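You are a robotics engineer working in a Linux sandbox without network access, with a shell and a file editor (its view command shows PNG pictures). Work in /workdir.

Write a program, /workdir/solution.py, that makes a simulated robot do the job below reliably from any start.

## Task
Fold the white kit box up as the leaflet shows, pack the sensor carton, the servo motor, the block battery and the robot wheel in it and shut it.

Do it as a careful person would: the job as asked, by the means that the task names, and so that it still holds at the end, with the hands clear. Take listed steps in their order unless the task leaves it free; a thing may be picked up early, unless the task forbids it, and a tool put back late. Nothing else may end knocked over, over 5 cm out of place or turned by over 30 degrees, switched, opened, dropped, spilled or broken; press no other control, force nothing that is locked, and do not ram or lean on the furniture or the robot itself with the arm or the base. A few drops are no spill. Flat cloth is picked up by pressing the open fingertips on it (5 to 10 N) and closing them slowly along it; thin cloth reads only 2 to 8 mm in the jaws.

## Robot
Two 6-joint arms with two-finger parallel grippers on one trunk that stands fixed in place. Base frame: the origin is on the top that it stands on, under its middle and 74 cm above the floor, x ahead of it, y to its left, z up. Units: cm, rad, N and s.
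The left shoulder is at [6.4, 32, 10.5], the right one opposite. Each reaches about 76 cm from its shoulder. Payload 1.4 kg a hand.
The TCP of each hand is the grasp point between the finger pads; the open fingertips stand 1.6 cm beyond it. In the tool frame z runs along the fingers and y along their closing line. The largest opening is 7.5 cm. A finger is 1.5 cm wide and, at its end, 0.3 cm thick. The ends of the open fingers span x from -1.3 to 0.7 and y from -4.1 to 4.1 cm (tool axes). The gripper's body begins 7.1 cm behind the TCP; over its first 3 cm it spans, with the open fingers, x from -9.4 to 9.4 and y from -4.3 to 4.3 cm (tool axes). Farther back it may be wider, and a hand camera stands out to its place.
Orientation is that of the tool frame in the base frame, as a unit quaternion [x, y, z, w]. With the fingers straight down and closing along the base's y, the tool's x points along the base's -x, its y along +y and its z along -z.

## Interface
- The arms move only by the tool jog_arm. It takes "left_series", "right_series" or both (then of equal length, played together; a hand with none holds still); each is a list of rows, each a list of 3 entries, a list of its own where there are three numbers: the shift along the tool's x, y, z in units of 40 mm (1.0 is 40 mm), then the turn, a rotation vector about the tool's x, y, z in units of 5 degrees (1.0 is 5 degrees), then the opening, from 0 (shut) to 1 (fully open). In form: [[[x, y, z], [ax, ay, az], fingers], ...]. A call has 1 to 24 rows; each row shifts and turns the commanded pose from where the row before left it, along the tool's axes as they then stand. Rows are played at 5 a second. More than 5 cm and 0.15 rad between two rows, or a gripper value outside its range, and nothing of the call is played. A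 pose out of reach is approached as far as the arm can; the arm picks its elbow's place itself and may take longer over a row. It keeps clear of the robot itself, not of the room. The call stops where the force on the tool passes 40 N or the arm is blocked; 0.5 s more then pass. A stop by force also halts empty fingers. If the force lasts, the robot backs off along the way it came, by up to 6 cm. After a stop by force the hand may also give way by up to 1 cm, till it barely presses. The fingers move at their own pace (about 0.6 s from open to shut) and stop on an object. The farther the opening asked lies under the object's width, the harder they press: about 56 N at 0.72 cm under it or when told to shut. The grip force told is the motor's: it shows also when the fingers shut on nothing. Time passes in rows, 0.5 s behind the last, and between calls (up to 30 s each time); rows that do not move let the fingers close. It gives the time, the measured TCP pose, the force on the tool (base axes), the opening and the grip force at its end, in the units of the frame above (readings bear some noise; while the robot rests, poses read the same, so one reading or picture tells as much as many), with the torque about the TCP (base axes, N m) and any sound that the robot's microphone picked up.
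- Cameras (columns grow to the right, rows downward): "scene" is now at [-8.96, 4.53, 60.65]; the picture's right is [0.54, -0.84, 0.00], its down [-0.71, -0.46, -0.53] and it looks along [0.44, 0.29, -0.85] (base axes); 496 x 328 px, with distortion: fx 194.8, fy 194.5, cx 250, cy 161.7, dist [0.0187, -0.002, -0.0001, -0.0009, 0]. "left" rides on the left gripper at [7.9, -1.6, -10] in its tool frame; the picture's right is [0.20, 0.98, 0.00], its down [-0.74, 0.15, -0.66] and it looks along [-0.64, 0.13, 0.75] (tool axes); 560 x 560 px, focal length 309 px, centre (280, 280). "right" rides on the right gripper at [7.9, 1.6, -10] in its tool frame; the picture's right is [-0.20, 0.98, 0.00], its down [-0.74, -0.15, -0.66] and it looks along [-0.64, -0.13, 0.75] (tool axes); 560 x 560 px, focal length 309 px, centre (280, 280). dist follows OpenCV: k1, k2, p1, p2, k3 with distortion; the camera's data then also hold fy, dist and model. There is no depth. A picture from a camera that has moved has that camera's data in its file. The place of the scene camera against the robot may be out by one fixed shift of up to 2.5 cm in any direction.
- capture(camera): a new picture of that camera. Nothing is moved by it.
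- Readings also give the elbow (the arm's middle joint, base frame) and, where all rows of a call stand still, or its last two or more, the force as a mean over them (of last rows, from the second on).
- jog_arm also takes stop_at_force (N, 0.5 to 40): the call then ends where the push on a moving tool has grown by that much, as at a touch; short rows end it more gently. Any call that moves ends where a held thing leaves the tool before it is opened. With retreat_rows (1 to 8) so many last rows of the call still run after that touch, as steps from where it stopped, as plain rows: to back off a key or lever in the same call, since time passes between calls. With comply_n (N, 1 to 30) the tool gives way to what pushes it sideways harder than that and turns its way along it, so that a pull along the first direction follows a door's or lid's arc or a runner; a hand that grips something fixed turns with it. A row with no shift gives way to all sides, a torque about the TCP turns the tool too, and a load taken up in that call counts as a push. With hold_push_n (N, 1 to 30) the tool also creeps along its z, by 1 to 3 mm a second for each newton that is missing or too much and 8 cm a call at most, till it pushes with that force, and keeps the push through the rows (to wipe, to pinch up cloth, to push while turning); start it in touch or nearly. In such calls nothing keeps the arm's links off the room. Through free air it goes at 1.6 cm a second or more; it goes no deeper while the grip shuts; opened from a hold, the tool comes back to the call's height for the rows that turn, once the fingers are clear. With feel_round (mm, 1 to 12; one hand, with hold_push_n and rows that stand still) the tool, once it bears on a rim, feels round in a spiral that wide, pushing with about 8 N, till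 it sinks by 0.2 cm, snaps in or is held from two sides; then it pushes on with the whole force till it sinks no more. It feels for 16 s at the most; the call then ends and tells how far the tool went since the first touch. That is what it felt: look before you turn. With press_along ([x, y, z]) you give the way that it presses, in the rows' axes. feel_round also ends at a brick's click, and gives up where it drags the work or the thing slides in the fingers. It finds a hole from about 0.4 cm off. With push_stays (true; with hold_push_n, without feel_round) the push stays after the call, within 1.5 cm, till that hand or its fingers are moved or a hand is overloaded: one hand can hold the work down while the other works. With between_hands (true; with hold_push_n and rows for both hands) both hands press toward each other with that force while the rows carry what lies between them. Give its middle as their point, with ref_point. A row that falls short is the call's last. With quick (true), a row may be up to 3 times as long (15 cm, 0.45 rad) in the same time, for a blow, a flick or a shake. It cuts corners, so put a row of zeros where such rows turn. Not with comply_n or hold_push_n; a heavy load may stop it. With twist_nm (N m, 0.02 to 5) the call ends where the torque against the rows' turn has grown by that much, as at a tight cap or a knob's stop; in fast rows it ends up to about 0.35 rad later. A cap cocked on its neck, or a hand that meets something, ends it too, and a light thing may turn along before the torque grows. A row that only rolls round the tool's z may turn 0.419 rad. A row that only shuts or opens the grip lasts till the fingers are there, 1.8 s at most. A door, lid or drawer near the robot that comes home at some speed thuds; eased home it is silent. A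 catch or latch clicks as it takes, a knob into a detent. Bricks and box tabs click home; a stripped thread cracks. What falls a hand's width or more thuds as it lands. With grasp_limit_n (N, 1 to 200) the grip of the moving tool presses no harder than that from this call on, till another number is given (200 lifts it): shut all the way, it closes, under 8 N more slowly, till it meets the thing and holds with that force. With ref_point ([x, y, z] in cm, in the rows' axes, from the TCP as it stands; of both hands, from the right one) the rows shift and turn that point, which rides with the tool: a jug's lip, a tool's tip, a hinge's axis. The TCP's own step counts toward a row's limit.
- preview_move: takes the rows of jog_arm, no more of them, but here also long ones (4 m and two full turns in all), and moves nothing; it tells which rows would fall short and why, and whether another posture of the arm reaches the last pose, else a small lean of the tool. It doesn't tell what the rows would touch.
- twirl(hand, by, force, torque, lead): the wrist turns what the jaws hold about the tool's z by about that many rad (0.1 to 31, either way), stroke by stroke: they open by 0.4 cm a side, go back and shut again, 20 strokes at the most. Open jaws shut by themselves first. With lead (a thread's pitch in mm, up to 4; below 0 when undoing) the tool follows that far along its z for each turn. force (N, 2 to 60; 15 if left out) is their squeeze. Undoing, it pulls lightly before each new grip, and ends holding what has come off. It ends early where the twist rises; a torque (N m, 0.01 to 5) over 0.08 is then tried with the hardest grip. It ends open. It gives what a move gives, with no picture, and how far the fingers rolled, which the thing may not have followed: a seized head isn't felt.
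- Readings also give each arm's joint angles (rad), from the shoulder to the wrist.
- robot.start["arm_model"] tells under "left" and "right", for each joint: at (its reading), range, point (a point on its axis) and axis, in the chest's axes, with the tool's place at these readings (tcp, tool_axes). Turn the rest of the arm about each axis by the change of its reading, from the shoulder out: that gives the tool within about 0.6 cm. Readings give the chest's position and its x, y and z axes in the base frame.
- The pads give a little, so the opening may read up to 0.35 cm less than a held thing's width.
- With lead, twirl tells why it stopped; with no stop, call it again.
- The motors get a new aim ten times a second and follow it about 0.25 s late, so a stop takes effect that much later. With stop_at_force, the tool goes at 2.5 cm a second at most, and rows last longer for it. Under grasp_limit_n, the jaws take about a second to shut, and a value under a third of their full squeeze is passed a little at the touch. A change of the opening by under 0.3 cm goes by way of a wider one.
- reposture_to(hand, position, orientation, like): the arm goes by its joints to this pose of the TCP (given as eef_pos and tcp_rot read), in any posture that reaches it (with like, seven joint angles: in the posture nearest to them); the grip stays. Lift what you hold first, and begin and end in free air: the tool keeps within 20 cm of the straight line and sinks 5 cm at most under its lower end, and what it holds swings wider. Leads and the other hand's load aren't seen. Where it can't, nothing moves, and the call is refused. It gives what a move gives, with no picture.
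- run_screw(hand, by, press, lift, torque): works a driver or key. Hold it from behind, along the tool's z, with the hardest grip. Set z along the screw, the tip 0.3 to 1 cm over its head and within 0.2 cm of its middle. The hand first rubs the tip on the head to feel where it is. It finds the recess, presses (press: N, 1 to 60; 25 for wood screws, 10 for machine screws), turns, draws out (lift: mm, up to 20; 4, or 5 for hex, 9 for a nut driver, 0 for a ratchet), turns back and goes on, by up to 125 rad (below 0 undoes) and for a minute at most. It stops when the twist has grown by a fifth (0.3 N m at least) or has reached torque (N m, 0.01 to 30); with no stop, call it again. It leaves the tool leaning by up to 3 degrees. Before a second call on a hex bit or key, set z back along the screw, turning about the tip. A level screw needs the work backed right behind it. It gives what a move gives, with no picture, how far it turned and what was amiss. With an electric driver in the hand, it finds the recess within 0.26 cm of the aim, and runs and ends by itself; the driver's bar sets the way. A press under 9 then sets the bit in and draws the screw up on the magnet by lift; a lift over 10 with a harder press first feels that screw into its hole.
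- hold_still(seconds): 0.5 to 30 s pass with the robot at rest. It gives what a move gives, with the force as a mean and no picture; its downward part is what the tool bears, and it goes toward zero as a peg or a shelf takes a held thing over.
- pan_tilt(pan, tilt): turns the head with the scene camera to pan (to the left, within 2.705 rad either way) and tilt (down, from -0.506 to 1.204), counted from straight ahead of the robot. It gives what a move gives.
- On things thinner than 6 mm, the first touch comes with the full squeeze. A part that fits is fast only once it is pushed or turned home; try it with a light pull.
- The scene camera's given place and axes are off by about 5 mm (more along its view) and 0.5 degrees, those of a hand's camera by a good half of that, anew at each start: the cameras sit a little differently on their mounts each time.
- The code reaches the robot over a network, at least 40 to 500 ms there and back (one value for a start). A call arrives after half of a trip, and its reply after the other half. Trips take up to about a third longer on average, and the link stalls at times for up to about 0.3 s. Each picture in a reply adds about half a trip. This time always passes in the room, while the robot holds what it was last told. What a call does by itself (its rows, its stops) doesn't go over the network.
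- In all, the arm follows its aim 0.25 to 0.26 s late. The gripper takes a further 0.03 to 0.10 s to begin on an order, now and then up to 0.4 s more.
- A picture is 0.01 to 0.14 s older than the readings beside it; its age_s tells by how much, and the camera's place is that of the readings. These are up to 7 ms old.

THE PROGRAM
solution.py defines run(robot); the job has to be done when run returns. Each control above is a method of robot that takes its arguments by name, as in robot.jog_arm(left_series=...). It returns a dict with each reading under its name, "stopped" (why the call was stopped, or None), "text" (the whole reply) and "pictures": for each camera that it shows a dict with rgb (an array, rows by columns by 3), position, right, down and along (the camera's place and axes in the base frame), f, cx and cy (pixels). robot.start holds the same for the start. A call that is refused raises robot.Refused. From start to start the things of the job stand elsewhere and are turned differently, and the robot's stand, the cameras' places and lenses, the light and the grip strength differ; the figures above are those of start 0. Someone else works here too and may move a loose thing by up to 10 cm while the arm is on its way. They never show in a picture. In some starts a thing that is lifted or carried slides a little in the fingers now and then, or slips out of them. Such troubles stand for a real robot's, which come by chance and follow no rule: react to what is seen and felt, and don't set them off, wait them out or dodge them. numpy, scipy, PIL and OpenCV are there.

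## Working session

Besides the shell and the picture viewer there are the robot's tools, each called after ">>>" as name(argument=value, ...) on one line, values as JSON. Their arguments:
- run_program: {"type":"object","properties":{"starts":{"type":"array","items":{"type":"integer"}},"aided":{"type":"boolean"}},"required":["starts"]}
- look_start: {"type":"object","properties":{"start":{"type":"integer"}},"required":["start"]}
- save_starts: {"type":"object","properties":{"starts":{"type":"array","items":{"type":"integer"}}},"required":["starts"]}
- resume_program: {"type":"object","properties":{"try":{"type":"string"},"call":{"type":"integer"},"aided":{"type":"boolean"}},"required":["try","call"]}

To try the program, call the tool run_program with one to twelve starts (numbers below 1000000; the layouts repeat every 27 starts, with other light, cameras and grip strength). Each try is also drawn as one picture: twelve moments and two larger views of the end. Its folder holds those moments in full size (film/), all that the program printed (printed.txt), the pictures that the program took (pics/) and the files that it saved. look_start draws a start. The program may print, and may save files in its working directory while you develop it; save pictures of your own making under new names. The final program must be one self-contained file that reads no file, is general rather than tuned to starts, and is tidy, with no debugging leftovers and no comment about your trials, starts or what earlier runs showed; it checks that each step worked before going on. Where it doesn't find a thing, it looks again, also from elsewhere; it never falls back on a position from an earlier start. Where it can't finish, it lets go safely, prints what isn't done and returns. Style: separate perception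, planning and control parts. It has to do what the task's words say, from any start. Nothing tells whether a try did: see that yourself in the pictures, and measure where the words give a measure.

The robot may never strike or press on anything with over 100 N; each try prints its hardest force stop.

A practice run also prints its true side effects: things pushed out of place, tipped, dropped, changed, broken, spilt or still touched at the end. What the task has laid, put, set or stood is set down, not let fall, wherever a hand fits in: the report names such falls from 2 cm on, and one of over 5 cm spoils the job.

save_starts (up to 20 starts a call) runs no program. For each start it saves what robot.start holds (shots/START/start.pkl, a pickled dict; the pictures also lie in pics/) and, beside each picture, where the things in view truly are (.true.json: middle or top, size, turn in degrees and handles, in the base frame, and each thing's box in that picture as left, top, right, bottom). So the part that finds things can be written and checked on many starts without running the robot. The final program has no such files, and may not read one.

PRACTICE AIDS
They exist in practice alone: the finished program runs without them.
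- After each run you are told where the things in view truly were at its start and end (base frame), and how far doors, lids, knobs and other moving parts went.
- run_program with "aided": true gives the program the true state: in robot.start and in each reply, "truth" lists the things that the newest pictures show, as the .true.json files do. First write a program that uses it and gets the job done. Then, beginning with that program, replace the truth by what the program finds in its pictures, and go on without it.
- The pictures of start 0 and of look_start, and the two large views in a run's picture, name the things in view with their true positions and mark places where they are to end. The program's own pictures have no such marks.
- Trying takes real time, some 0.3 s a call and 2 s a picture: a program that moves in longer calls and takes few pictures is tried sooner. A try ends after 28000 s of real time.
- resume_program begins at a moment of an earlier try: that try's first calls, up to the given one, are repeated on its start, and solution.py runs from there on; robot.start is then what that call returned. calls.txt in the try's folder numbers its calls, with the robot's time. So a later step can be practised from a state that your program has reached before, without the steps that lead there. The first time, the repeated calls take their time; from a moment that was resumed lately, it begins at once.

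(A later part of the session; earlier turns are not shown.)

>>> resume_program(try="024_start6", call=155, aided=true)

```text
start 6: the program ran to its end; ended at 433 s after 35 calls; force stops 0; side effects: kit box lid is still touched; picture: runs/029_start6/film.png
truly, at the start (base frame, cm): white kit box middle [25.6, -11.7, 0.2], turned 101.0 degrees; sensor carton middle [29.9, 18.9, 1.3], turned -109.0 degrees; white kit box inside top [25.5, -11.7, 0.3], turned 101.0 degrees; servo motor middle [21.8, 22.3, 1.4], turned -118.0 degrees; block battery middle [25.2, 30.4, 1.3], turned -107.0 degrees; robot wheel middle [33.1, 27.1, 1.3], turned -113.0 degrees; white kit box left front ear middle [36.8, -20.2, 0.2], turned to -0.0 degrees (shut 90.0, open 0.0); kit tray middle [27.5, 24.6, 0.6], turned -113.0 degrees; white kit box left side middle [27.7, -22.0, 0.2], turned to -0.0 degrees (shut 90.0, open 0.0); white kit box front wall middle [34.5, -9.9, 0.2], turned to -0.0 degrees (shut 90.0, open 0.0); white kit box wall top middle [37.1, -9.4, 0.2], turned to -0.0 degrees (shut 90.0, open 0.0); white kit box inner wall middle [39.7, -8.9, 0.2], turned to 0.0 degrees (shut 90.0, open 0.0); white kit box left back ear middle [18.9, -23.8, 0.2], turned to 0.0 degrees (shut 90.0, open 0.0); white kit box back wall middle [16.8, -13.5, 0.2], turned to -0.0 degrees (shut 90.0, open 0.0); white kit box right front ear middle [32.6, 0.4, 0.2], turned to -0.0 degrees (shut 90.0, open 0.0); white kit box left lid wing middle [10.1, -24.5, 0.2], turned to 0.0 degrees (shut 90.0, open 0.0)
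truly, at the end (base frame, cm): white kit box middle [28.0, -2.2, 0.2], turned -130.0 degrees; sensor carton middle [29.9, 18.9, 1.3], turned -109.0 degrees; white kit box inside top [28.2, -2.3, 0.3], turned -130.0 degrees; servo motor middle [21.8, 22.3, 1.4], turned -118.0 degrees; robot wheel middle [33.1, 27.1, 1.3], turned -113.0 degrees; white kit box back wall middle [35.0, -8.0, 0.1], turned to -0.1 degrees (shut 90.0, open 0.0); white kit box lid middle [41.5, -13.4, 0.1], turned to 0.2 degrees (shut 90.0, open 0.0); white kit box left back ear middle [36.6, -1.8, 2.8], turned to 90.1 degrees (shut 90.0, open 0.0); white kit box right lid wing middle [35.7, -20.8, 0.2], turned to 1.4 degrees (shut 90.0, open 0.0); white kit box right back ear middle [28.8, -15.3, 2.0], turned to -1.3 degrees (shut 90.0, open 0.0); white kit box left lid wing middle [47.8, -6.3, 0.2], turned to 0.3 degrees (shut 90.0, open 0.0); white kit box lid flap middle [47.7, -18.5, 0.2], turned to -0.0 degrees (shut 90.0, open 0.0); white kit box left side middle [33.4, 4.3, 2.5], turned to 84.0 degrees (shut 90.0, open 0.0); white kit box right side middle [22.0, -9.6, 2.1], turned to 54.1 degrees (shut 90.0, open 0.0); white kit box left front ear middle [26.7, 6.1, 2.8], turned to 89.7 degrees (shut 90.0, open 0.0); white kit box front wall middle [21.1, 3.6, 0.2], turned to 0.4 degrees (shut 90.0, open 0.0)
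truly, parts that move: white kit box left front ear turns from 90 (shut) to 0 (open) degrees: -0 at the start, -0 to 89.9 on the way, 89.7 at the end; white kit box left side turns from 90 (shut) to 0 (open) degrees: -0 at the start, -0 to 84.1 on the way, 84 at the end; white kit box front wall turns from 90 (shut) to 0 (open) degrees: -0 at the start, -0 to 2.5 on the way, 0.4 at the end; white kit box wall top turns from 90 (shut) to 0 (open) degrees: -0 at the start, -0.5 to 3.2 on the way, -0.5 at the end; white kit box inner wall turns from 90 (shut) to 0 (open) degrees: 0 at the start, -0.3 to 2.9 on the way, -0.3 at the end; white kit box left back ear turns from 90 (shut) to 0 (open) degrees: 0 at the start, 0 to 90.2 on the way, 90.1 at the end; white kit box back wall turns from 90 (shut) to 0 (open) degrees: -0 at the start, -0.2 to -0 on the way, -0.1 at the end; white kit box right front ear turns from 90 (shut) to 0 (open) degrees: -0 at the start, -1.2 to -0 on the way, -1.2 at the end
ready   t390 [2.5 l -1 14 0] hold [4. 0.] lean 30 S+=54 S-=84 fe-=90 be-=90 box [28.1, -2.1, 0.2] -130.0 t0
step    t392 [16.3 -0.1  0.2] F[-3. -1. -7.] w3.03 
step    t393 [14.7  0.   0.5] F[-12.   0.  -4.] w3.12 
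step    t394 [14.7 -0.   0.7] F[-9.  1.  5.] w3.12 
step    t396 [14.6 -0.   1.4] F[-10.   1.   3.] w3.12 FW=2 WT=3 IW=3
step    t397 [11.9  0.8  3.6] F[-7.  0.  1.] w3.01 FW=0 WT=-0 IW=-0
step    t399 [8.2 2.1 5.6] F[-1. -0. -2.] w3.01 
step    t400 [8.6 1.5 5.3] F[ 0. -0. -0.] w3.01 
step    t401 [8.8 1.3 5. ] F[ 0. -0. -1.] w3.01 
lifted  t401 [8.8 1.3 5. ] F[ 0. -0. -1.] w3.01 
left    t403 [15.4 -0.3  7.2] F[1. 0. 3.] w3.01 
ready   t422 [2.5 r -1 14 0] hold [-13.5   0. ] lean 30 
step    t424 [-18.9  11.1   0.4] F[ 1. -3. -8.] w3.04 
step    t425 [-19.3   9.6   0.6] F[  0. -12.  -3.] w3.10  box [28.0, -2.2, 0.2] -130.0 t0
step    t426 [-19.3   9.6   0.8] F[  0. -11.   4.] w3.10 W+=3
step    t428 [-19.3   9.5   1.3] F[  0. -11.   4.] w3.10 W+=10
step    t429 [-20.2   4.8   4.1] F[ 0. -2.  3.] w3.00 W+=1
step    t430 [-20.5   3.6   5.2] F[ 0. -1. -1.] w3.00 
lifted  t430 [-20.5   3.6   5.2] F[ 0. -1. -1.] w3.00 
left    t432 [-18.7  10.7   7.3] F[-1.  1.  3.] w3.00
```

```bash
cd /workdir; cat > exp/q3.py <<'E'
class Pinch(Task):
    options = [(abs(sway) / 30, (finger, sway)) for finger in (1, -1) for sway in (0, -10, 10, -20, 20)]
    def __init__(self, angles, name, inset, P, Fin, end=35):
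        super().__init__(angles)
        crease, self.out, self.length = LEAVES[name]
        self.inset, self.start, self.end, self.P, self.Fin = inset, angles[name], end, P, Fin
        self.anchor = self.near = np.array([*crease, CARD]) - self.inset * self.out
    def edge(self, angle):
        a = np.radians(angle)
        return np.array([self.inset + self.length * np.cos(a), self.length * np.sin(a)]) + CARD / 2 * np.array([np.sin(a), -1 - np.cos(a)])
    def legs(self, finger, sway):
        def stop(tilt, opening, press=0.0, share=0.0, asked=None, Fin=0):
            axes = turn(self.out, np.radians(sway)) @ frame(self.out * np.sin(tilt) - Z * np.cos(tilt), self.out * finger)
            b = finger * opening * share * Y
            return Stop(self.anchor + axes @ b, axes, opening if asked is None else asked, fingertip(-finger, opening) + b, -press * Z - Fin * self.out)
        flat = np.arctan2(-CARD, self.edge(self.start)[0]); P=self.P
        edges = [self.edge(angle) for angle in np.linspace(self.start, self.end, 13)]
        tilts = [np.arctan2(e[1], e[0]) for e in edges]; spans = [np.linalg.norm(e) for e in edges]
        wide = min(spans[0] + 0.55, FULL_OPENING)
        ready, seated, free = stop(flat, wide), flat - 0.012, stop(tilts[-1], min(spans[0] + 1, FULL_OPENING))
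        return [[ready.shifted(6 * Z), ready.shifted(0.6 * Z)], through([ready.shifted(0.6 * Z), ready, stop(seated, wide, P, 0.15)]),
                [stop(seated, spans[0], P, 0.15, 0, self.Fin)], [stop(tilt, span, P, 0, 0, self.Fin) for tilt, span in zip(tilts[1:], spans[1:])],
                [stop(tilts[-1], spans[-1] + more, press) for more, press in ((0.4, 25), (0.8, 18), (1.2, 10), (1.2, 4))] + [free.shifted(0.3 * Z), free.shifted(4 * Z)]]
def pinch(d,name,inset,P,Fin,G):
    task=Pinch(d.angles,name,inset,P,Fin); hand,(down,touch,lift,leave)=d.begin(task)
    d.follow(hand,down,200); f=d.choice[2][0]
    for i,s in enumerate([touch]+[lift[k:k+2] for k in range(0,12,2)]):
        d.follow(hand,s,G if i==0 else None); A=d.true_angles(); r=d.arms.reading; o=task.out
        a,b=[d.tip(hand,k)-task.anchor for k in (-f,f)]; F=np.array(r[hand+'_ft_force'])@d.E.heading
        print(i,'t%.0f w%.2f g%.0f pin %.2f %.2f tip %.2f %.2f F %.0f %.0f'%(r['time'],d.arms.width(hand),r[hand+'_gripper_force'],a@o,a[2],b@o,b[2],F@o,F[2]),A['wall top'],A[name])
        if i and A[name]<1: break
    d.end(hand,leave,{name:(12,8)})
def main(d):
    d.angles.update({('side',1):54,('front ear',1):0,('back ear',1):0})
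    pinch(d,'inner wall',2.5,32,4,20)
    d.STEP=3; EdgeLift.hold_force=30; d.lift_edge(('wing',1),('lid',),20,40)
E
python3 mim/go.py exp/q3.py "box=(28,-2,230),angles={'right side':54,'left side':84}" | cut -c1-200; ./mk.sh exp/q3.py; python3 tools/resume.py 024 IW
```

```text
--- {'box': (28, -2, 230), 'angles': {'right side': 54, 'left side': 84}} None
ready   t7 [1.2 r 1 -10] S+=54 S-=84
0 t10 w6.78 g20 pin 0.31 0.08 tip 7.08 -0.19 F 8 35 0.5930605448519677 -0.5831520597527187
1 t11 w6.65 g20 pin 0.40 0.09 tip 7.04 0.32 F 9 34 3.8221574619613783 2.3697033689760647
2 t12 w6.51 g20 pin 0.50 0.11 tip 6.98 0.78 F 8 34 3.636352288805647 8.50935911065882
3 t13 w6.34 g20 pin 0.62 0.12 tip 6.86 1.21 F 8 34 1.5047527978112196 16.624225596984864
4 t14 w6.15 g20 pin 0.74 0.13 tip 6.71 1.60 F 7 34 0.3872848895177051 23.2799473319999
5 t15 w5.86 g20 pin 0.96 0.15 tip 6.54 1.95 F 7 33 0.31593995315484946 28.293659440420104
6 t16 w3.90 g20 pin 1.39 0.23 tip 5.04 1.60 F 5 30 0.2721825612359371 22.979285055292014
left    t18 [15.8 -0.1  6.1] F[-1.  0.  1.] w7.50 IW=15
ready   t30 [2.5 r -1 14 0] hold [-13.5   0. ] lean 30 
step    t31 [-18.7  11.1   0.4] F[ 0. -2. -6.] w3.00 
step    t33 [-18.9  10.1   0.4] F[ 0. -5. -4.] w3.03 
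step    t34 [-18.9  10.    0.4] F[  0. -17.  -3.] w3.10 
step    t35 [-18.9  10.    0.5] F[  0. -20.   2.] w3.13 
step    t36 [-18.9   8.5   3.6] F[ -0. -22.  -8.] w3.07 W+=53
step    t37 [-20.7   0.1   7.6] F[ 0. -1. -0.] w3.00 W+=38
step    t39 [-20.9   0.1   7.4] F[ 0. -1. -2.] w3.00 
step    t40 [-20.8   0.8   6.4] F[ 0. -1. -2.] w3.00 
step    t41 [-20.8   1.1   5.9] F[ 0. -1. -2.] w3.00 
lifted  t41 [-20.8   1.1   5.9] F[ 0. -1. -2.] w3.00 
left    t43 [-18.7  10.6   7.8] F[-0.  2.  2.] w3.00 
try 024_start6 call 155
```

>>> resume_program(try="024_start6", call=155, aided=true)

```text
start 6: the program crashed; ended at 413 s after 20 calls; force stops 0; side effects: kit box lid is still touched; picture: runs/030_start6/film.png
truly, at the start (base frame, cm): white kit box middle [25.6, -11.7, 0.2], turned 101.0 degrees; sensor carton middle [29.9, 18.9, 1.3], turned -109.0 degrees; white kit box inside top [25.5, -11.7, 0.3], turned 101.0 degrees; servo motor middle [21.8, 22.3, 1.4], turned -118.0 degrees; block battery middle [25.2, 30.4, 1.3], turned -107.0 degrees; robot wheel middle [33.1, 27.1, 1.3], turned -113.0 degrees; white kit box left front ear middle [36.8, -20.2, 0.2], turned to -0.0 degrees (shut 90.0, open 0.0); kit tray middle [27.5, 24.6, 0.6], turned -113.0 degrees; white kit box left side middle [27.7, -22.0, 0.2], turned to -0.0 degrees (shut 90.0, open 0.0); white kit box front wall middle [34.5, -9.9, 0.2], turned to -0.0 degrees (shut 90.0, open 0.0); white kit box wall top middle [37.1, -9.4, 0.2], turned to -0.0 degrees (shut 90.0, open 0.0); white kit box inner wall middle [39.7, -8.9, 0.2], turned to 0.0 degrees (shut 90.0, open 0.0); white kit box left back ear middle [18.9, -23.8, 0.2], turned to 0.0 degrees (shut 90.0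, open 0.0); white kit box back wall middle [16.8, -13.5, 0.2], turned to -0.0 degrees (shut 90.0, open 0.0); white kit box right front ear middle [32.6, 0.4, 0.2], turned to -0.0 degrees (shut 90.0, open 0.0); white kit box left lid wing middle [10.1, -24.5, 0.2], turned to 0.0 degrees (shut 90.0, open 0.0)
truly, at the end (base frame, cm): white kit box middle [27.9, -1.9, 0.2], turned -130.0 degrees; sensor carton middle [29.9, 18.9, 1.3], turned -109.0 degrees; white kit box inside top [28.0, -2.0, 0.3], turned -130.0 degrees; servo motor middle [21.8, 22.3, 1.4], turned -118.0 degrees; white kit box back wall middle [34.7, -7.7, 0.2], turned to -0.1 degrees (shut 90.0, open 0.0); white kit box lid middle [41.2, -13.2, 0.2], turned to 0.1 degrees (shut 90.0, open 0.0); white kit box left back ear middle [36.4, -1.6, 2.8], turned to 90.2 degrees (shut 90.0, open 0.0); white kit box left lid wing middle [47.6, -6.2, 0.2], turned to 0.3 degrees (shut 90.0, open 0.0); white kit box right back ear middle [28.5, -15.0, 2.0], turned to -1.3 degrees (shut 90.0, open 0.0); white kit box right lid wing middle [35.3, -20.6, 0.2], turned to 0.2 degrees (shut 90.0, open 0.0); white kit box lid flap middle [47.4, -18.4, 0.2], turned to 0.0 degrees (shut 90.0, open 0.0); white kit box left side middle [33.3, 4.5, 2.5], turned to 84.0 degrees (shut 90.0, open 0.0); white kit box right side middle [21.7, -9.2, 2.1], turned to 54.0 degrees (shut 90.0, open 0.0); white kit box left front ear middle [26.6, 6.4, 2.8], turned to 89.6 degrees (shut 90.0, open 0.0); white kit box front wall middle [21.0, 3.9, 0.2], turned to 0.0 degrees (shut 90.0, open 0.0); white kit box right front ear middle [14.6, -3.2, 2.0], turned to -1.2 degrees (shut 90.0, open 0.0)
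truly, parts that move: white kit box left front ear turns from 90 (shut) to 0 (open) degrees: -0 at the start, -0 to 89.9 on the way, 89.6 at the end; white kit box left side turns from 90 (shut) to 0 (open) degrees: -0 at the start, -0 to 84.1 on the way, 84 at the end; white kit box front wall turns from 90 (shut) to 0 (open) degrees: -0 at the start, -0.1 to -0 on the way, 0 at the end; white kit box wall top turns from 90 (shut) to 0 (open) degrees: -0 at the start, -0 to 13.6 on the way, 1 at the end; white kit box inner wall turns from 90 (shut) to 0 (open) degrees: 0 at the start, -0.4 to 18.8 on the way, 2.8 at the end; white kit box left back ear turns from 90 (shut) to 0 (open) degrees: 0 at the start, 0 to 90.2 on the way, 90.2 at the end; white kit box back wall turns from 90 (shut) to 0 (open) degrees: -0 at the start, -0.3 to -0 on the way, -0.1 at the end; white kit box right front ear turns from 90 (shut) to 0 (open) degrees: -0 at the start, -1.2 to -0 on the way, -1.2 at the end
ready   t390 [1.2 l -1 10] S+=54 S-=84 fe-=90 be-=90 box [28.1, -2.1, 0.2] -130.0 t0
0 t393 w6.78 g16 pin 1.21 -0.76 tip 7.99 -0.86 F 3 27 0.6 -0.4
1 t395 w6.74 g17 pin 1.16 -0.73 tip 7.88 -0.33 F 7 29 3.4 3.1
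2 t396 w6.69 g18 pin 1.00 -0.61 tip 7.65 0.17 F 7 27 5.8 6.0
3 t398 w6.66 g17 pin 0.90 -0.59 tip 7.45 0.63 F 5 28 8.4 9.0
4 t399 w6.61 g17 pin 0.81 -0.55 tip 7.24 0.99 F 7 28 10.6 11.5
5 t401 w6.25 g14 pin 0.98 -0.35 tip 6.92 1.56 F 5 27 13.3 14.6
6 t402 w5.78 g13 pin 1.29 -0.25 tip 6.66 1.90 F 4 27 13.6 18.8
  look l True (134, 159) IW7~1(3)
left    t404 [13.   0.1  5.5] F[-2. -1.  4.] w7.39 IW=3 box [27.9, -1.9, 0.2] -130.0 t0
Traceback (most recent call last):
  File "solution.py", line 1590, in run
    try: main(Dev(rec))
         ~~~~^^^^^^^^^^
  File "solution.py", line 1638, in main
    d.STEP=3; EdgeLift.hold_force=30; d.lift_edge(('wing',1),('lid',),20,40)
                                      ~~~~~~~~~~~^^^^^^^^^^^^^^^^^^^^^^^^^^^
  File "solution.py", line 1446, in lift_edge
    hand, (lift, leave) = self.begin(task)
                          ~~~~~~~~~~^^^^^^
  File "solution.py", line 1390, in begin
    self.fly(hand, approach[0])
    ~~~~~~~~^^^^^^^^^^^^^^^^^^^
  File "solution.py", line 1355, in fly
    self.go_to(hand, self.estimate.joints_for(hand, stop.tcp, stop.axes), stop.opening)
    ~~~~~~~~~~^^^^^^^^^^^^^^^^^^^^^^^^^^^^^^^^^^^^^^^^^^^^^^^^^^^^^^^^^^^^^^^^^^^^^^^^^
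  File "solution.py", line 1347, in go_to
    return self.arms.travel(hand, way, opening)
           ~~~~~~~~~~~~~~~~^^^^^^^^^^^^^^^^^^^^
  File "solution.py", line 1227, in travel
    self.play({hand: [(q, opening) for q in waypoints[:-1] + [waypoints[-1] + self.lead[hand]]]})
    ~~~~~~~~~^^^^^^^^^^^^^^^^^^^^^^^^^^^^^^^^^^^^^^^^^^^^^^^^^^^^^^^^^^^^^^^^^^^^^^^^^^^^^^^^^^^^
  File "solution.py", line 1271, in play
    raise Blocked(trouble)
<run_path>.Blocked: stopped in row 2 (left hand): the arm was blocked (hand on something outside); the commanded pose is now the measured one
```

```bash
cd /workdir; cat > /tmp/a.py <<'E'
import pickle
L=pickle.load(open('runs/030_start6/log.pkl','rb'))
for n,a,r in L[-3:]: print(n,{k:len(v) if isinstance(v,list) else v for k,v in a.items()}); print(r['text'][:1100]); print()
E
python3 /tmp/a.py | grep -v "rot:\|chest\|elbow\|torque\|head"
```

```text
jog_arm {'left_series': 18}
time: 409.1
left_eef_pos: [37.84, -9.68, 8.52]
left_ft_force: [-2.5, 2.1, -0.2]
left_gripper_width: 0.0
left_gripper_force: 41.3
left_joint angles: [0.686, 0.789, 0.0, 1.026, 0.99, 1.079, 0.761]
right_eef_pos: [35.27, -33.23, 20.53]
right_ft_force: [0.9, -0.3, -1.3]
right_gripper_width: 7.49
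right_gripper_force: 0.0
right_joint angles: [-0.105, -0.105, 0.0, 1.618, 1.196, 1.581, 0.0]
left joints allow a turn about the tool's z of: [2.967, -1.222]

jog_arm {'left_series': 12}
time: 412.3
left_eef_pos: [36.9, -10.05, 1.24]
left_ft_force: [1.6, 4.5, 28.6]
left_gripper_width: 0.0
left_gripper_force: 41.5
left_joint angles: [0.705, 0.846, 0.0, 1.21, 0.778, 1.086, 0.766]
right_eef_pos: [35.27, -33.23, 20.54]
right_ft_force: [1.1, 0.3, -0.1]
right_gripper_width: 7.49
right_gripper_force: 0.1
right_joint angles: [-0.105, -0.105, 0.0, 1.618, 1.196, 1.581, 0.0]
left joints allow a turn about the tool's z of: [2.793, -1.222]

jog_arm {'right_series': 6}
time: 413.1
left_eef_pos: [37.11, -10.59, 2.9]
left_ft_force: [-2.4, 0.9, 1.4]
left_gripper_width: 0.0
left_gripper_force: 41.6
left_joint angles: [0.702, 0.82, 0.0, 1.21, 0.759, 1.051, 0.77]
right_eef_pos: [35.31, -33.09, 19.98]
right_ft_force: [-0.2, 0.2, -2.5]
right_gripper_width: 3.05
right_gripper_force: 0.0
right_joint angles: [-0.099, -0.096, 0.0, 1.627, 1.192, 1.581, 0.007]
right joints allow a turn about the tool's z of: [2.094, -2.094]
stops so far: 1
stopped in row 2 (left hand): the arm was blocked (hand on something outside); the commanded pose is now the measured one
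```

View /workdir/runs/030_start6/film.png

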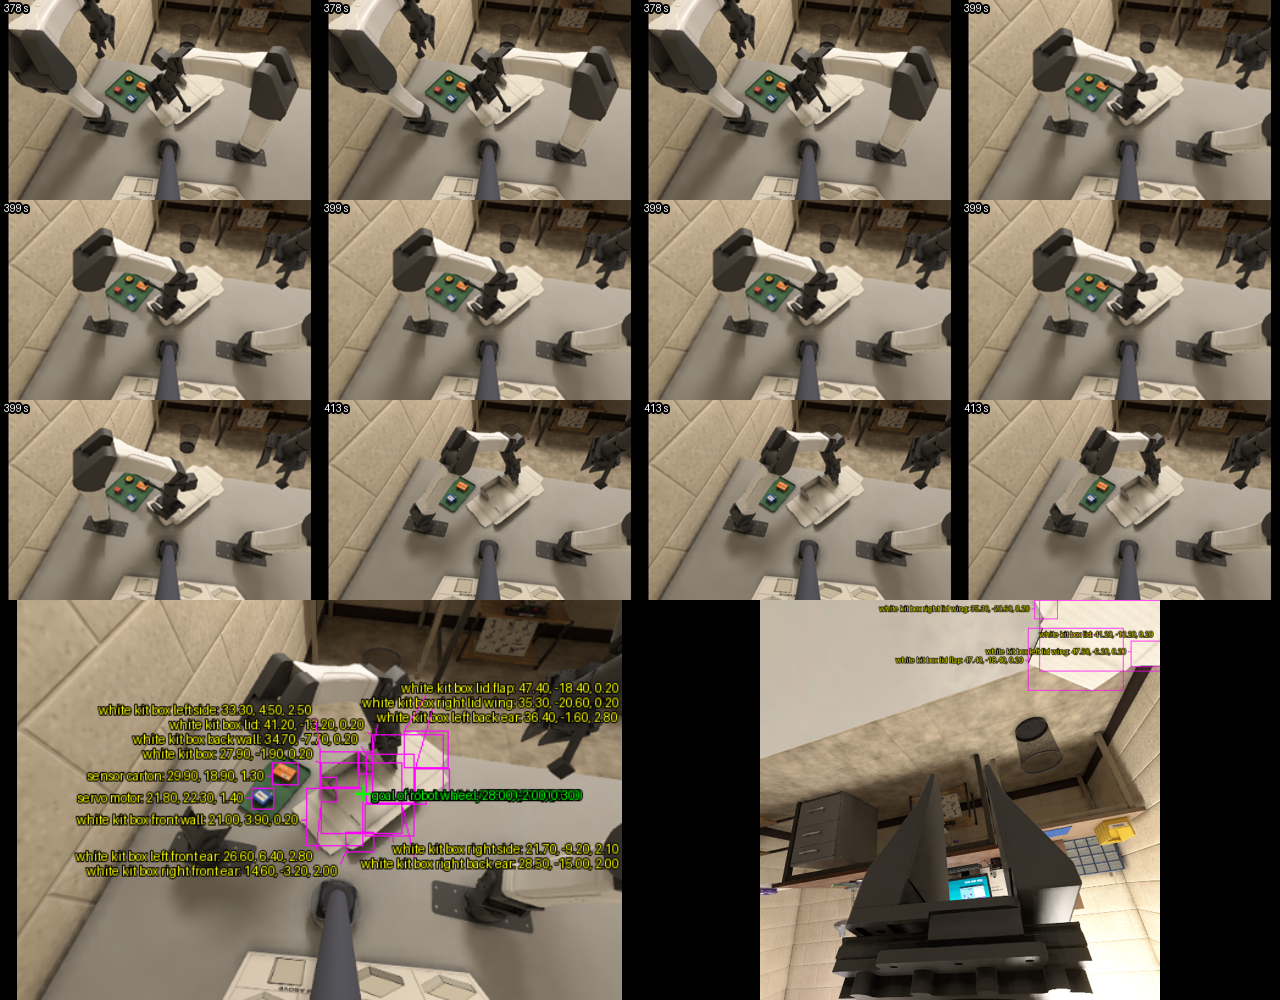

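```bash
cd /workdir; python3 - <<'E'
s=open('src/c_shapes.py').read()
a=s.index("class EdgeLift(Task):"); b=s.index("class Overbend(Task):")
s=s[:a]+'''class EdgeLift(Task):
    """One finger pins the card short of a crease while the other lifts the edge beyond it by friction.

    The squeeze that lifts is bounded by the friction of the pinning finger, which therefore presses hard.
    """

    options = [(abs(sway) / 30, (finger, sway)) for finger in (1, -1) for sway in (0, -10, 10, -20, 20)]
    PRESS, SPAN = 32, 6.9

    def __init__(self, angles, name):
        super().__init__(angles)
        crease, self.out, self.length = LEAVES[name]
        self.hinges = ('wall top', name) if name == 'inner wall' else (name,)
        self.start, self.end = sum(angles[hinge] for hinge in self.hinges), 32 + 11 * len(self.hinges)
        self.inset = self.SPAN - self.length
        self.anchor = self.near = np.array([*crease, CARD]) - self.inset * self.out
        self.backed = [self.anchor + self.SPAN * self.out]

    def edge(self, angle):
        a = np.radians(angle)
        return np.array([self.inset + self.length * np.cos(a), self.length * np.sin(a)]) + CARD / 2 * np.array([np.sin(a), -1 - np.cos(a)])

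    def legs(self, finger, sway):
        def stop(tilt, opening, press=0.0, share=0.0, shut=False):
            axes = turn(self.out, np.radians(sway)) @ frame(self.out * np.sin(tilt) - Z * np.cos(tilt), self.out * finger)
            between_tips = finger * opening * share * Y
            return Stop(self.anchor + axes @ between_tips, axes, 0.0 if shut else min(opening, FULL_OPENING),
                        fingertip(-finger, opening) + between_tips, -press * Z - 3 * shut * self.out)

        flat = np.arctan2(-CARD, self.edge(self.start)[0])
        bite = self.edge(self.start) @ [-np.sin(flat), np.cos(flat)]
        edges = [self.edge(angle) for angle in np.arange(self.start, self.end + 1, 3)]
        tilts = [np.arctan2(e[1], e[0]) - np.arcsin(bite / np.linalg.norm(e)) for e in edges]
        spans = [e @ [np.cos(tilt), np.sin(tilt)] for e, tilt in zip(edges, tilts)]
        ready, seated, free = stop(flat, FULL_OPENING), flat - 0.012, stop(tilts[-1], FULL_OPENING)
        return [[ready.shifted(6 * Z), ready.shifted(0.6 * Z)],
                through([ready.shifted(0.6 * Z), ready, stop(seated, FULL_OPENING, self.PRESS, 0.15)]),
                [stop(seated, spans[0], self.PRESS, 0.15, True)],
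                [stop(tilt, span, self.PRESS, 0, True) for tilt, span in zip(tilts[1:], spans[1:])],
                [stop(tilts[-1], spans[-1] + more, press) for more, press in ((0.3, 25), (0.7, 18), (1.1, 10), (1.1, 4))] +
                [free.shifted(0.3 * Z), free.shifted(4 * Z)]]


'''+s[b:]
s=s.replace("'inner wall': ((12.03, 0), X, 4.37)","'inner wall': ((11.7, 0), X, 4.7)")
s=s.replace("hold_on, hold_force, hold_shear, options, backed, least_worth = (), 14, 0 * X, (), (), -0.8","hold_on, hold_force, options, backed, least_worth = (), 14, (), (), -0.8")
open('src/c_shapes.py','w').write(s)
s=open('src/c_zplanner.py').read()
s=s.replace("task.hold_shear - task.hold_force * Z","-task.hold_force * Z")
s=s.replace("""        return np.stack([q, aim]), 10 * np.minimum(margin, np.minimum(aim - JOINT_MIN, JOINT_MAX - aim).min(-1))""","""        slack = np.min([aim - JOINT_MIN, JOINT_MAX - aim, 5 * (self.MOST_GIVE - abs(aim - q))], (0, -1))
        return np.stack([q, aim]), 10 * np.minimum(margin, slack)""")
s=s.replace("ENOUGH, LEAST = 1.5, 0.3","ENOUGH, LEAST, MOST_GIVE = 1.5, 0.3, 0.33")
open('src/c_zplanner.py','w').write(s)
s=open('src/e_job.py').read()
a=s.index("    def lift_edge"); b=s.index("    def overbend")
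s=s[:a]+'''    def lift_edge(self, name):
        task = EdgeLift(self.angles, name)
        hand, (down, touch, lift, leave) = self.begin(task)
        self.follow(hand, down)
        self.follow(hand, touch, 20)
        self.note('touch', hand)
        self.follow(hand, lift)
        self.note('lifted', hand)
        self.end(hand, leave, {hinge: (13 / len(task.hinges), 8) for hinge in task.hinges})

'''+s[b:]
open('src/e_job.py','w').write(s)
s=open('dev/harness.py').read()
s=s.replace("if tag in ('down', 'touch'): out += '%s %s g%.0f ' % (self.tip(hand, 1), self.tip(hand, -1), self","if tag in ('touch', 'lifted'): out += '%s %s g%.0f ' % (self.tip(hand, 1).round(1), self.tip(hand, -1).round(1), self")
open('dev/harness.py','w').write(s)
E
cat > exp/q1.py <<'E'
SIM=dict(box=(28,-2,230),angles={'right side':54,'left side':84})
def main(d):
    d.angles.update({('side',1):54,('front ear',1):0,('back ear',1):0}); d.E.box_may_have_moved(.3,.01)
    for n in ('inner wall',('wing',1),('wing',-1),'flap'):
        d.make_room([EdgeLift(d.angles,n)])
        for _ in range(2):
            d.lift_edge(n)
            if d.angles[n]>4: break
E
./mk.sh exp/q1.py; python3 tools/resume.py 024 IW
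```

```text
try 024_start6 call 155
```

>>> resume_program(try="024_start6", call=155, aided=true)

```text
start 6: the program ran to its end; ended at 496 s after 73 calls; force stops 0; side effects: none; picture: runs/031_start6/film.png
truly, at the start (base frame, cm): white kit box middle [25.6, -11.7, 0.2], turned 101.0 degrees; sensor carton middle [29.9, 18.9, 1.3], turned -109.0 degrees; white kit box inside top [25.5, -11.7, 0.3], turned 101.0 degrees; servo motor middle [21.8, 22.3, 1.4], turned -118.0 degrees; block battery middle [25.2, 30.4, 1.3], turned -107.0 degrees; robot wheel middle [33.1, 27.1, 1.3], turned -113.0 degrees; white kit box left front ear middle [36.8, -20.2, 0.2], turned to -0.0 degrees (shut 90.0, open 0.0); kit tray middle [27.5, 24.6, 0.6], turned -113.0 degrees; white kit box left side middle [27.7, -22.0, 0.2], turned to -0.0 degrees (shut 90.0, open 0.0); white kit box front wall middle [34.5, -9.9, 0.2], turned to -0.0 degrees (shut 90.0, open 0.0); white kit box wall top middle [37.1, -9.4, 0.2], turned to -0.0 degrees (shut 90.0, open 0.0); white kit box inner wall middle [39.7, -8.9, 0.2], turned to 0.0 degrees (shut 90.0, open 0.0); white kit box left back ear middle [18.9, -23.8, 0.2], turned to 0.0 degrees (shut 90.0, open 0.0); white kit box back wall middle [16.8, -13.5, 0.2], turned to -0.0 degrees (shut 90.0, open 0.0); white kit box right front ear middle [32.6, 0.4, 0.2], turned to -0.0 degrees (shut 90.0, open 0.0); white kit box left lid wing middle [10.1, -24.5, 0.2], turned to 0.0 degrees (shut 90.0, open 0.0)
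truly, at the end (base frame, cm): white kit box middle [24.2, -20.1, 0.2], turned -21.0 degrees; sensor carton middle [29.9, 18.9, 1.3], turned -109.0 degrees; white kit box inside top [24.3, -19.9, 0.3], turned -21.0 degrees; servo motor middle [21.8, 22.3, 1.4], turned -118.0 degrees; white kit box lid flap middle [33.5, 3.7, 0.6], turned to 14.5 degrees (shut 90.0, open 0.0); white kit box lid middle [30.6, -3.7, 0.2], turned to 0.0 degrees (shut 90.0, open 0.0); white kit box left lid wing middle [21.9, -0.1, 0.7], turned to 17.2 degrees (shut 90.0, open 0.0); white kit box right lid wing middle [39.5, -6.9, 0.2], turned to 1.1 degrees (shut 90.0, open 0.0); white kit box back wall middle [27.5, -11.6, 0.2], turned to -0.1 degrees (shut 90.0, open 0.0); white kit box right back ear middle [36.4, -15.1, 2.0], turned to -1.2 degrees (shut 90.0, open 0.0); white kit box left back ear middle [21.2, -12.1, 2.8], turned to 89.9 degrees (shut 90.0, open 0.0); white kit box right front ear middle [29.8, -32.1, 2.0], turned to -1.1 degrees (shut 90.0, open 0.0); white kit box right side middle [33.1, -23.5, 2.1], turned to 54.4 degrees (shut 90.0, open 0.0); kit tray middle [27.5, 24.6, 0.6], turned -113.0 degrees; white kit box left side middle [16.4, -17.0, 2.5], turned to 83.9 degrees (shut 90.0, open 0.0); white kit box front wall middle [21.0, -28.5, 0.2], turned to 0.0 degrees (shut 90.0, open 0.0)
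truly, parts that move: white kit box left front ear turns from 90 (shut) to 0 (open) degrees: -0 at the start, -0 to 89.9 on the way, 89.6 at the end; white kit box left side turns from 90 (shut) to 0 (open) degrees: -0 at the start, -0 to 90.5 on the way, 83.9 at the end; white kit box front wall turns from 90 (shut) to 0 (open) degrees: -0 at the start, -0 to -0 on the way, 0 at the end; white kit box wall top turns from 90 (shut) to 0 (open) degrees: -0 at the start, -0 to 1 on the way, 0.8 at the end; white kit box inner wall turns from 90 (shut) to 0 (open) degrees: 0 at the start, -0.7 to 0 on the way, -0.6 at the end; white kit box left back ear turns from 90 (shut) to 0 (open) degrees: 0 at the start, 0 to 90.2 on the way, 89.9 at the end; white kit box back wall turns from 90 (shut) to 0 (open) degrees: -0 at the start, -0.3 to 0.1 on the way, -0.1 at the end; white kit box right front ear turns from 90 (shut) to 0 (open) degrees: -0 at the start, -1.2 to -0 on the way, -1.1 at the end
ready   t385 [0.6 r 1 -20] S+=54 S-=84 fe-=90 be-=90 box [28.1, -2.1, 0.2] -130.0 t0
touch   t388 [12.8  0.5 -0.5] F[ -0.   1. -30.] w6.92 [16.3  0.5 -0.7] [ 9.4  0.6 -0.3] g13  box [27.9, -2.0, 0.2] -130.0 t0
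lifted  t392 [10.4  0.8  0.2] F[  0.   2. -26.] w2.13 [11.3  1.   0.7] [ 9.4  0.6 -0.3] g0 
left    t394 [12.7  0.8  6.3] F[-2.  1.  1.] w7.35 
ready   t401 [0.6 r 1 -20] 
touch   t404 [12.8  0.6 -0.5] F[ -0.   0. -30.] w7.05 [16.3  0.5 -0.7] [ 9.3  0.6 -0.3] g17  box [27.8, -1.9, 0.2] -130.0 t0
lifted  t409 [ 9.6  0.8 -0.4] F[  2.   2. -26.] w0.00 [ 9.6  0.8 -0.4] [ 9.6  0.8 -0.4] g34  box [27.7, -1.8, 0.2] -130.0 t0
left    t411 [12.2  1.   6.2] F[ 0. -0. -1.] w7.52 
ready   t419 [0.7 r -1 20] 
touch   t423 [-18.4   8.9  -0.4] F[  0.   0. -32.] w6.41 [-18.2   5.7  -0.3] [-18.5  12.1  -0.4] g17  box [27.6, -2.0, 0.2] -130.0 t0
lifted  t426 [-18.2   6.2   0.3] F[ -0.   1. -28.] w2.00 [-18.3   5.3   0. ] [-18.1   7.2   0.6] g0 
left    t428 [-18.8   7.8   5.4] F[ 0. -1.  2.] w7.49 
ready   t434 [0.8 r -1 20] 
touch   t438 [-18.7   8.9  -0.4] F[  0.  -0. -32.] w6.59 [-18.5   5.6  -0.4] [-18.8  12.2  -0.4] g18  box [27.5, -2.2, 0.2] -131.0 t0
lifted  t441 [-18.4   6.2   0.3] F[  0.   1. -27.] w2.15 [-18.6   5.1  -0.1] [-18.3   7.2   0.6] g0  box [27.5, -2.3, 0.2] -131.0 t0
left    t443 [-18.9   7.8   5.5] F[ 0. -1.  2.] w7.49  box [27.4, -2.3, 0.2] -131.0 t0
goal [ 24.   -20.   250.02] 1.8 0 t443 
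ready   t450 [-0.2 r S- -1 -15] 
gripped t452 [ 0.9 -8.3  2.3] F[ 1. -1. -2.] w0.20 S-=90 box [27.4, -2.2, 0.2] -131.0 t0
slid    t462 [ 1.1 -8.4  7. ] F[-2.  0.  4.] w3.52 S-=84 box [24.2, -20.5, 0.2] -21.0 t0
ready   t468 [1.5 r 1 0] 
touch   t472 [-18.7  -8.3  -0.6] F[  0.   1. -31.] w7.02 [-18.7 -11.8  -0.7] [-18.7  -4.8  -0.5] g16  box [24.1, -20.4, 0.2] -21.0 t0
lifted  t475 [-19.1  -7.5   1.2] F[ -0.   0. -28.] w6.37 [-19.1 -10.5   2.3] [-19.   -4.6   0. ] g13 W-=44
left    t477 [-19.2  -8.2   5.4] F[-0.  1.  2.] w7.51 W-=17
ready   t487 [1.2 l 1 -10] 
touch   t490 [-24.4  -0.7  -0.8] F[ -0.  -1. -29.] w6.94 [-27.9  -0.6  -0.9] [-20.9  -0.8  -0.8] g10  box [24.2, -20.2, 0.2] -21.0 t0
lifted  t494 [-23.7  -0.4   0.6] F[  0.  -1. -27.] w5.86 [-26.4  -0.4   1.6] [-21.   -0.4  -0.5] g12 FL=40 box [24.2, -20.1, 0.2] -21.0 t0
left    t495 [-24.1  -0.2   5.4] F[ 1. -1.  3.] w7.48 FL=14
```

```bash
cd /workdir; ls; wc -l src/* dev/* tools/* mim/*.py; ls exp runs | head -100; cat mk.sh last.sh
```

```text
__pycache__
dev
exp
last.sh
mim
mk.sh
pics
runs
shots
solution.py
src
start0
tools
view
     198 src/a_geometry.py
     334 src/b_track.py
     185 src/c_plan.py
     287 src/c_shapes.py
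     165 src/c_zplanner.py
     114 src/d_control.py
     206 src/e_job.py
     124 dev/ctl.py
     117 dev/harness.py
      59 dev/kin.py
      59 tools/ba.py
  132668 tools/fits.pkl
      19 tools/keep.py
      16 tools/logs.py
      27 tools/map.py
      14 tools/mont.py
      18 tools/rect.py
       6 tools/resume.py
       3 tools/src.py
      11 mim/go.py
     166 mim/sim.py
  134796 total
exp:
c1.py
e1.py
e2.py
e3.py
e4.py
e5.py
e6.py
lib.py
p1.py
p2.py
p3.py
p4.py
p5.py
p6.py
probe.py
probe2.py
q1.py
q2.py
q3.py
t.py

runs:
003_start11
004_start20
005_start20
006_start20
007_start20
008_start20
009_start20
010_start20
011_start20
012_start12
012_start20
012_start6
013_start12
013_start20
013_start6
014_start12
015_start6
016_start6
017_start6
018_start6
019_start6
020_start6
021_start6
022_start6
023_start6
024_start6
025_start6
026_start6
027_start6
028_start6
029_start6
030_start6
031_start6
#!/bin/bash
cat src/[a-e]_*.py dev/harness.py "$@" > solution.py; python3 -m py_compile solution.py
#!/bin/bash
n=$(ls -d runs/* | tail -1 | cut -c6-8); date +%T
for d in runs/${n}_*; do echo $d; grep -v '^\.\.\.\.' $d/printed.txt | grep -v "${G:-^  look . True}" | tail -${T:-60} | cut -c1-${W:-190}; done
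```

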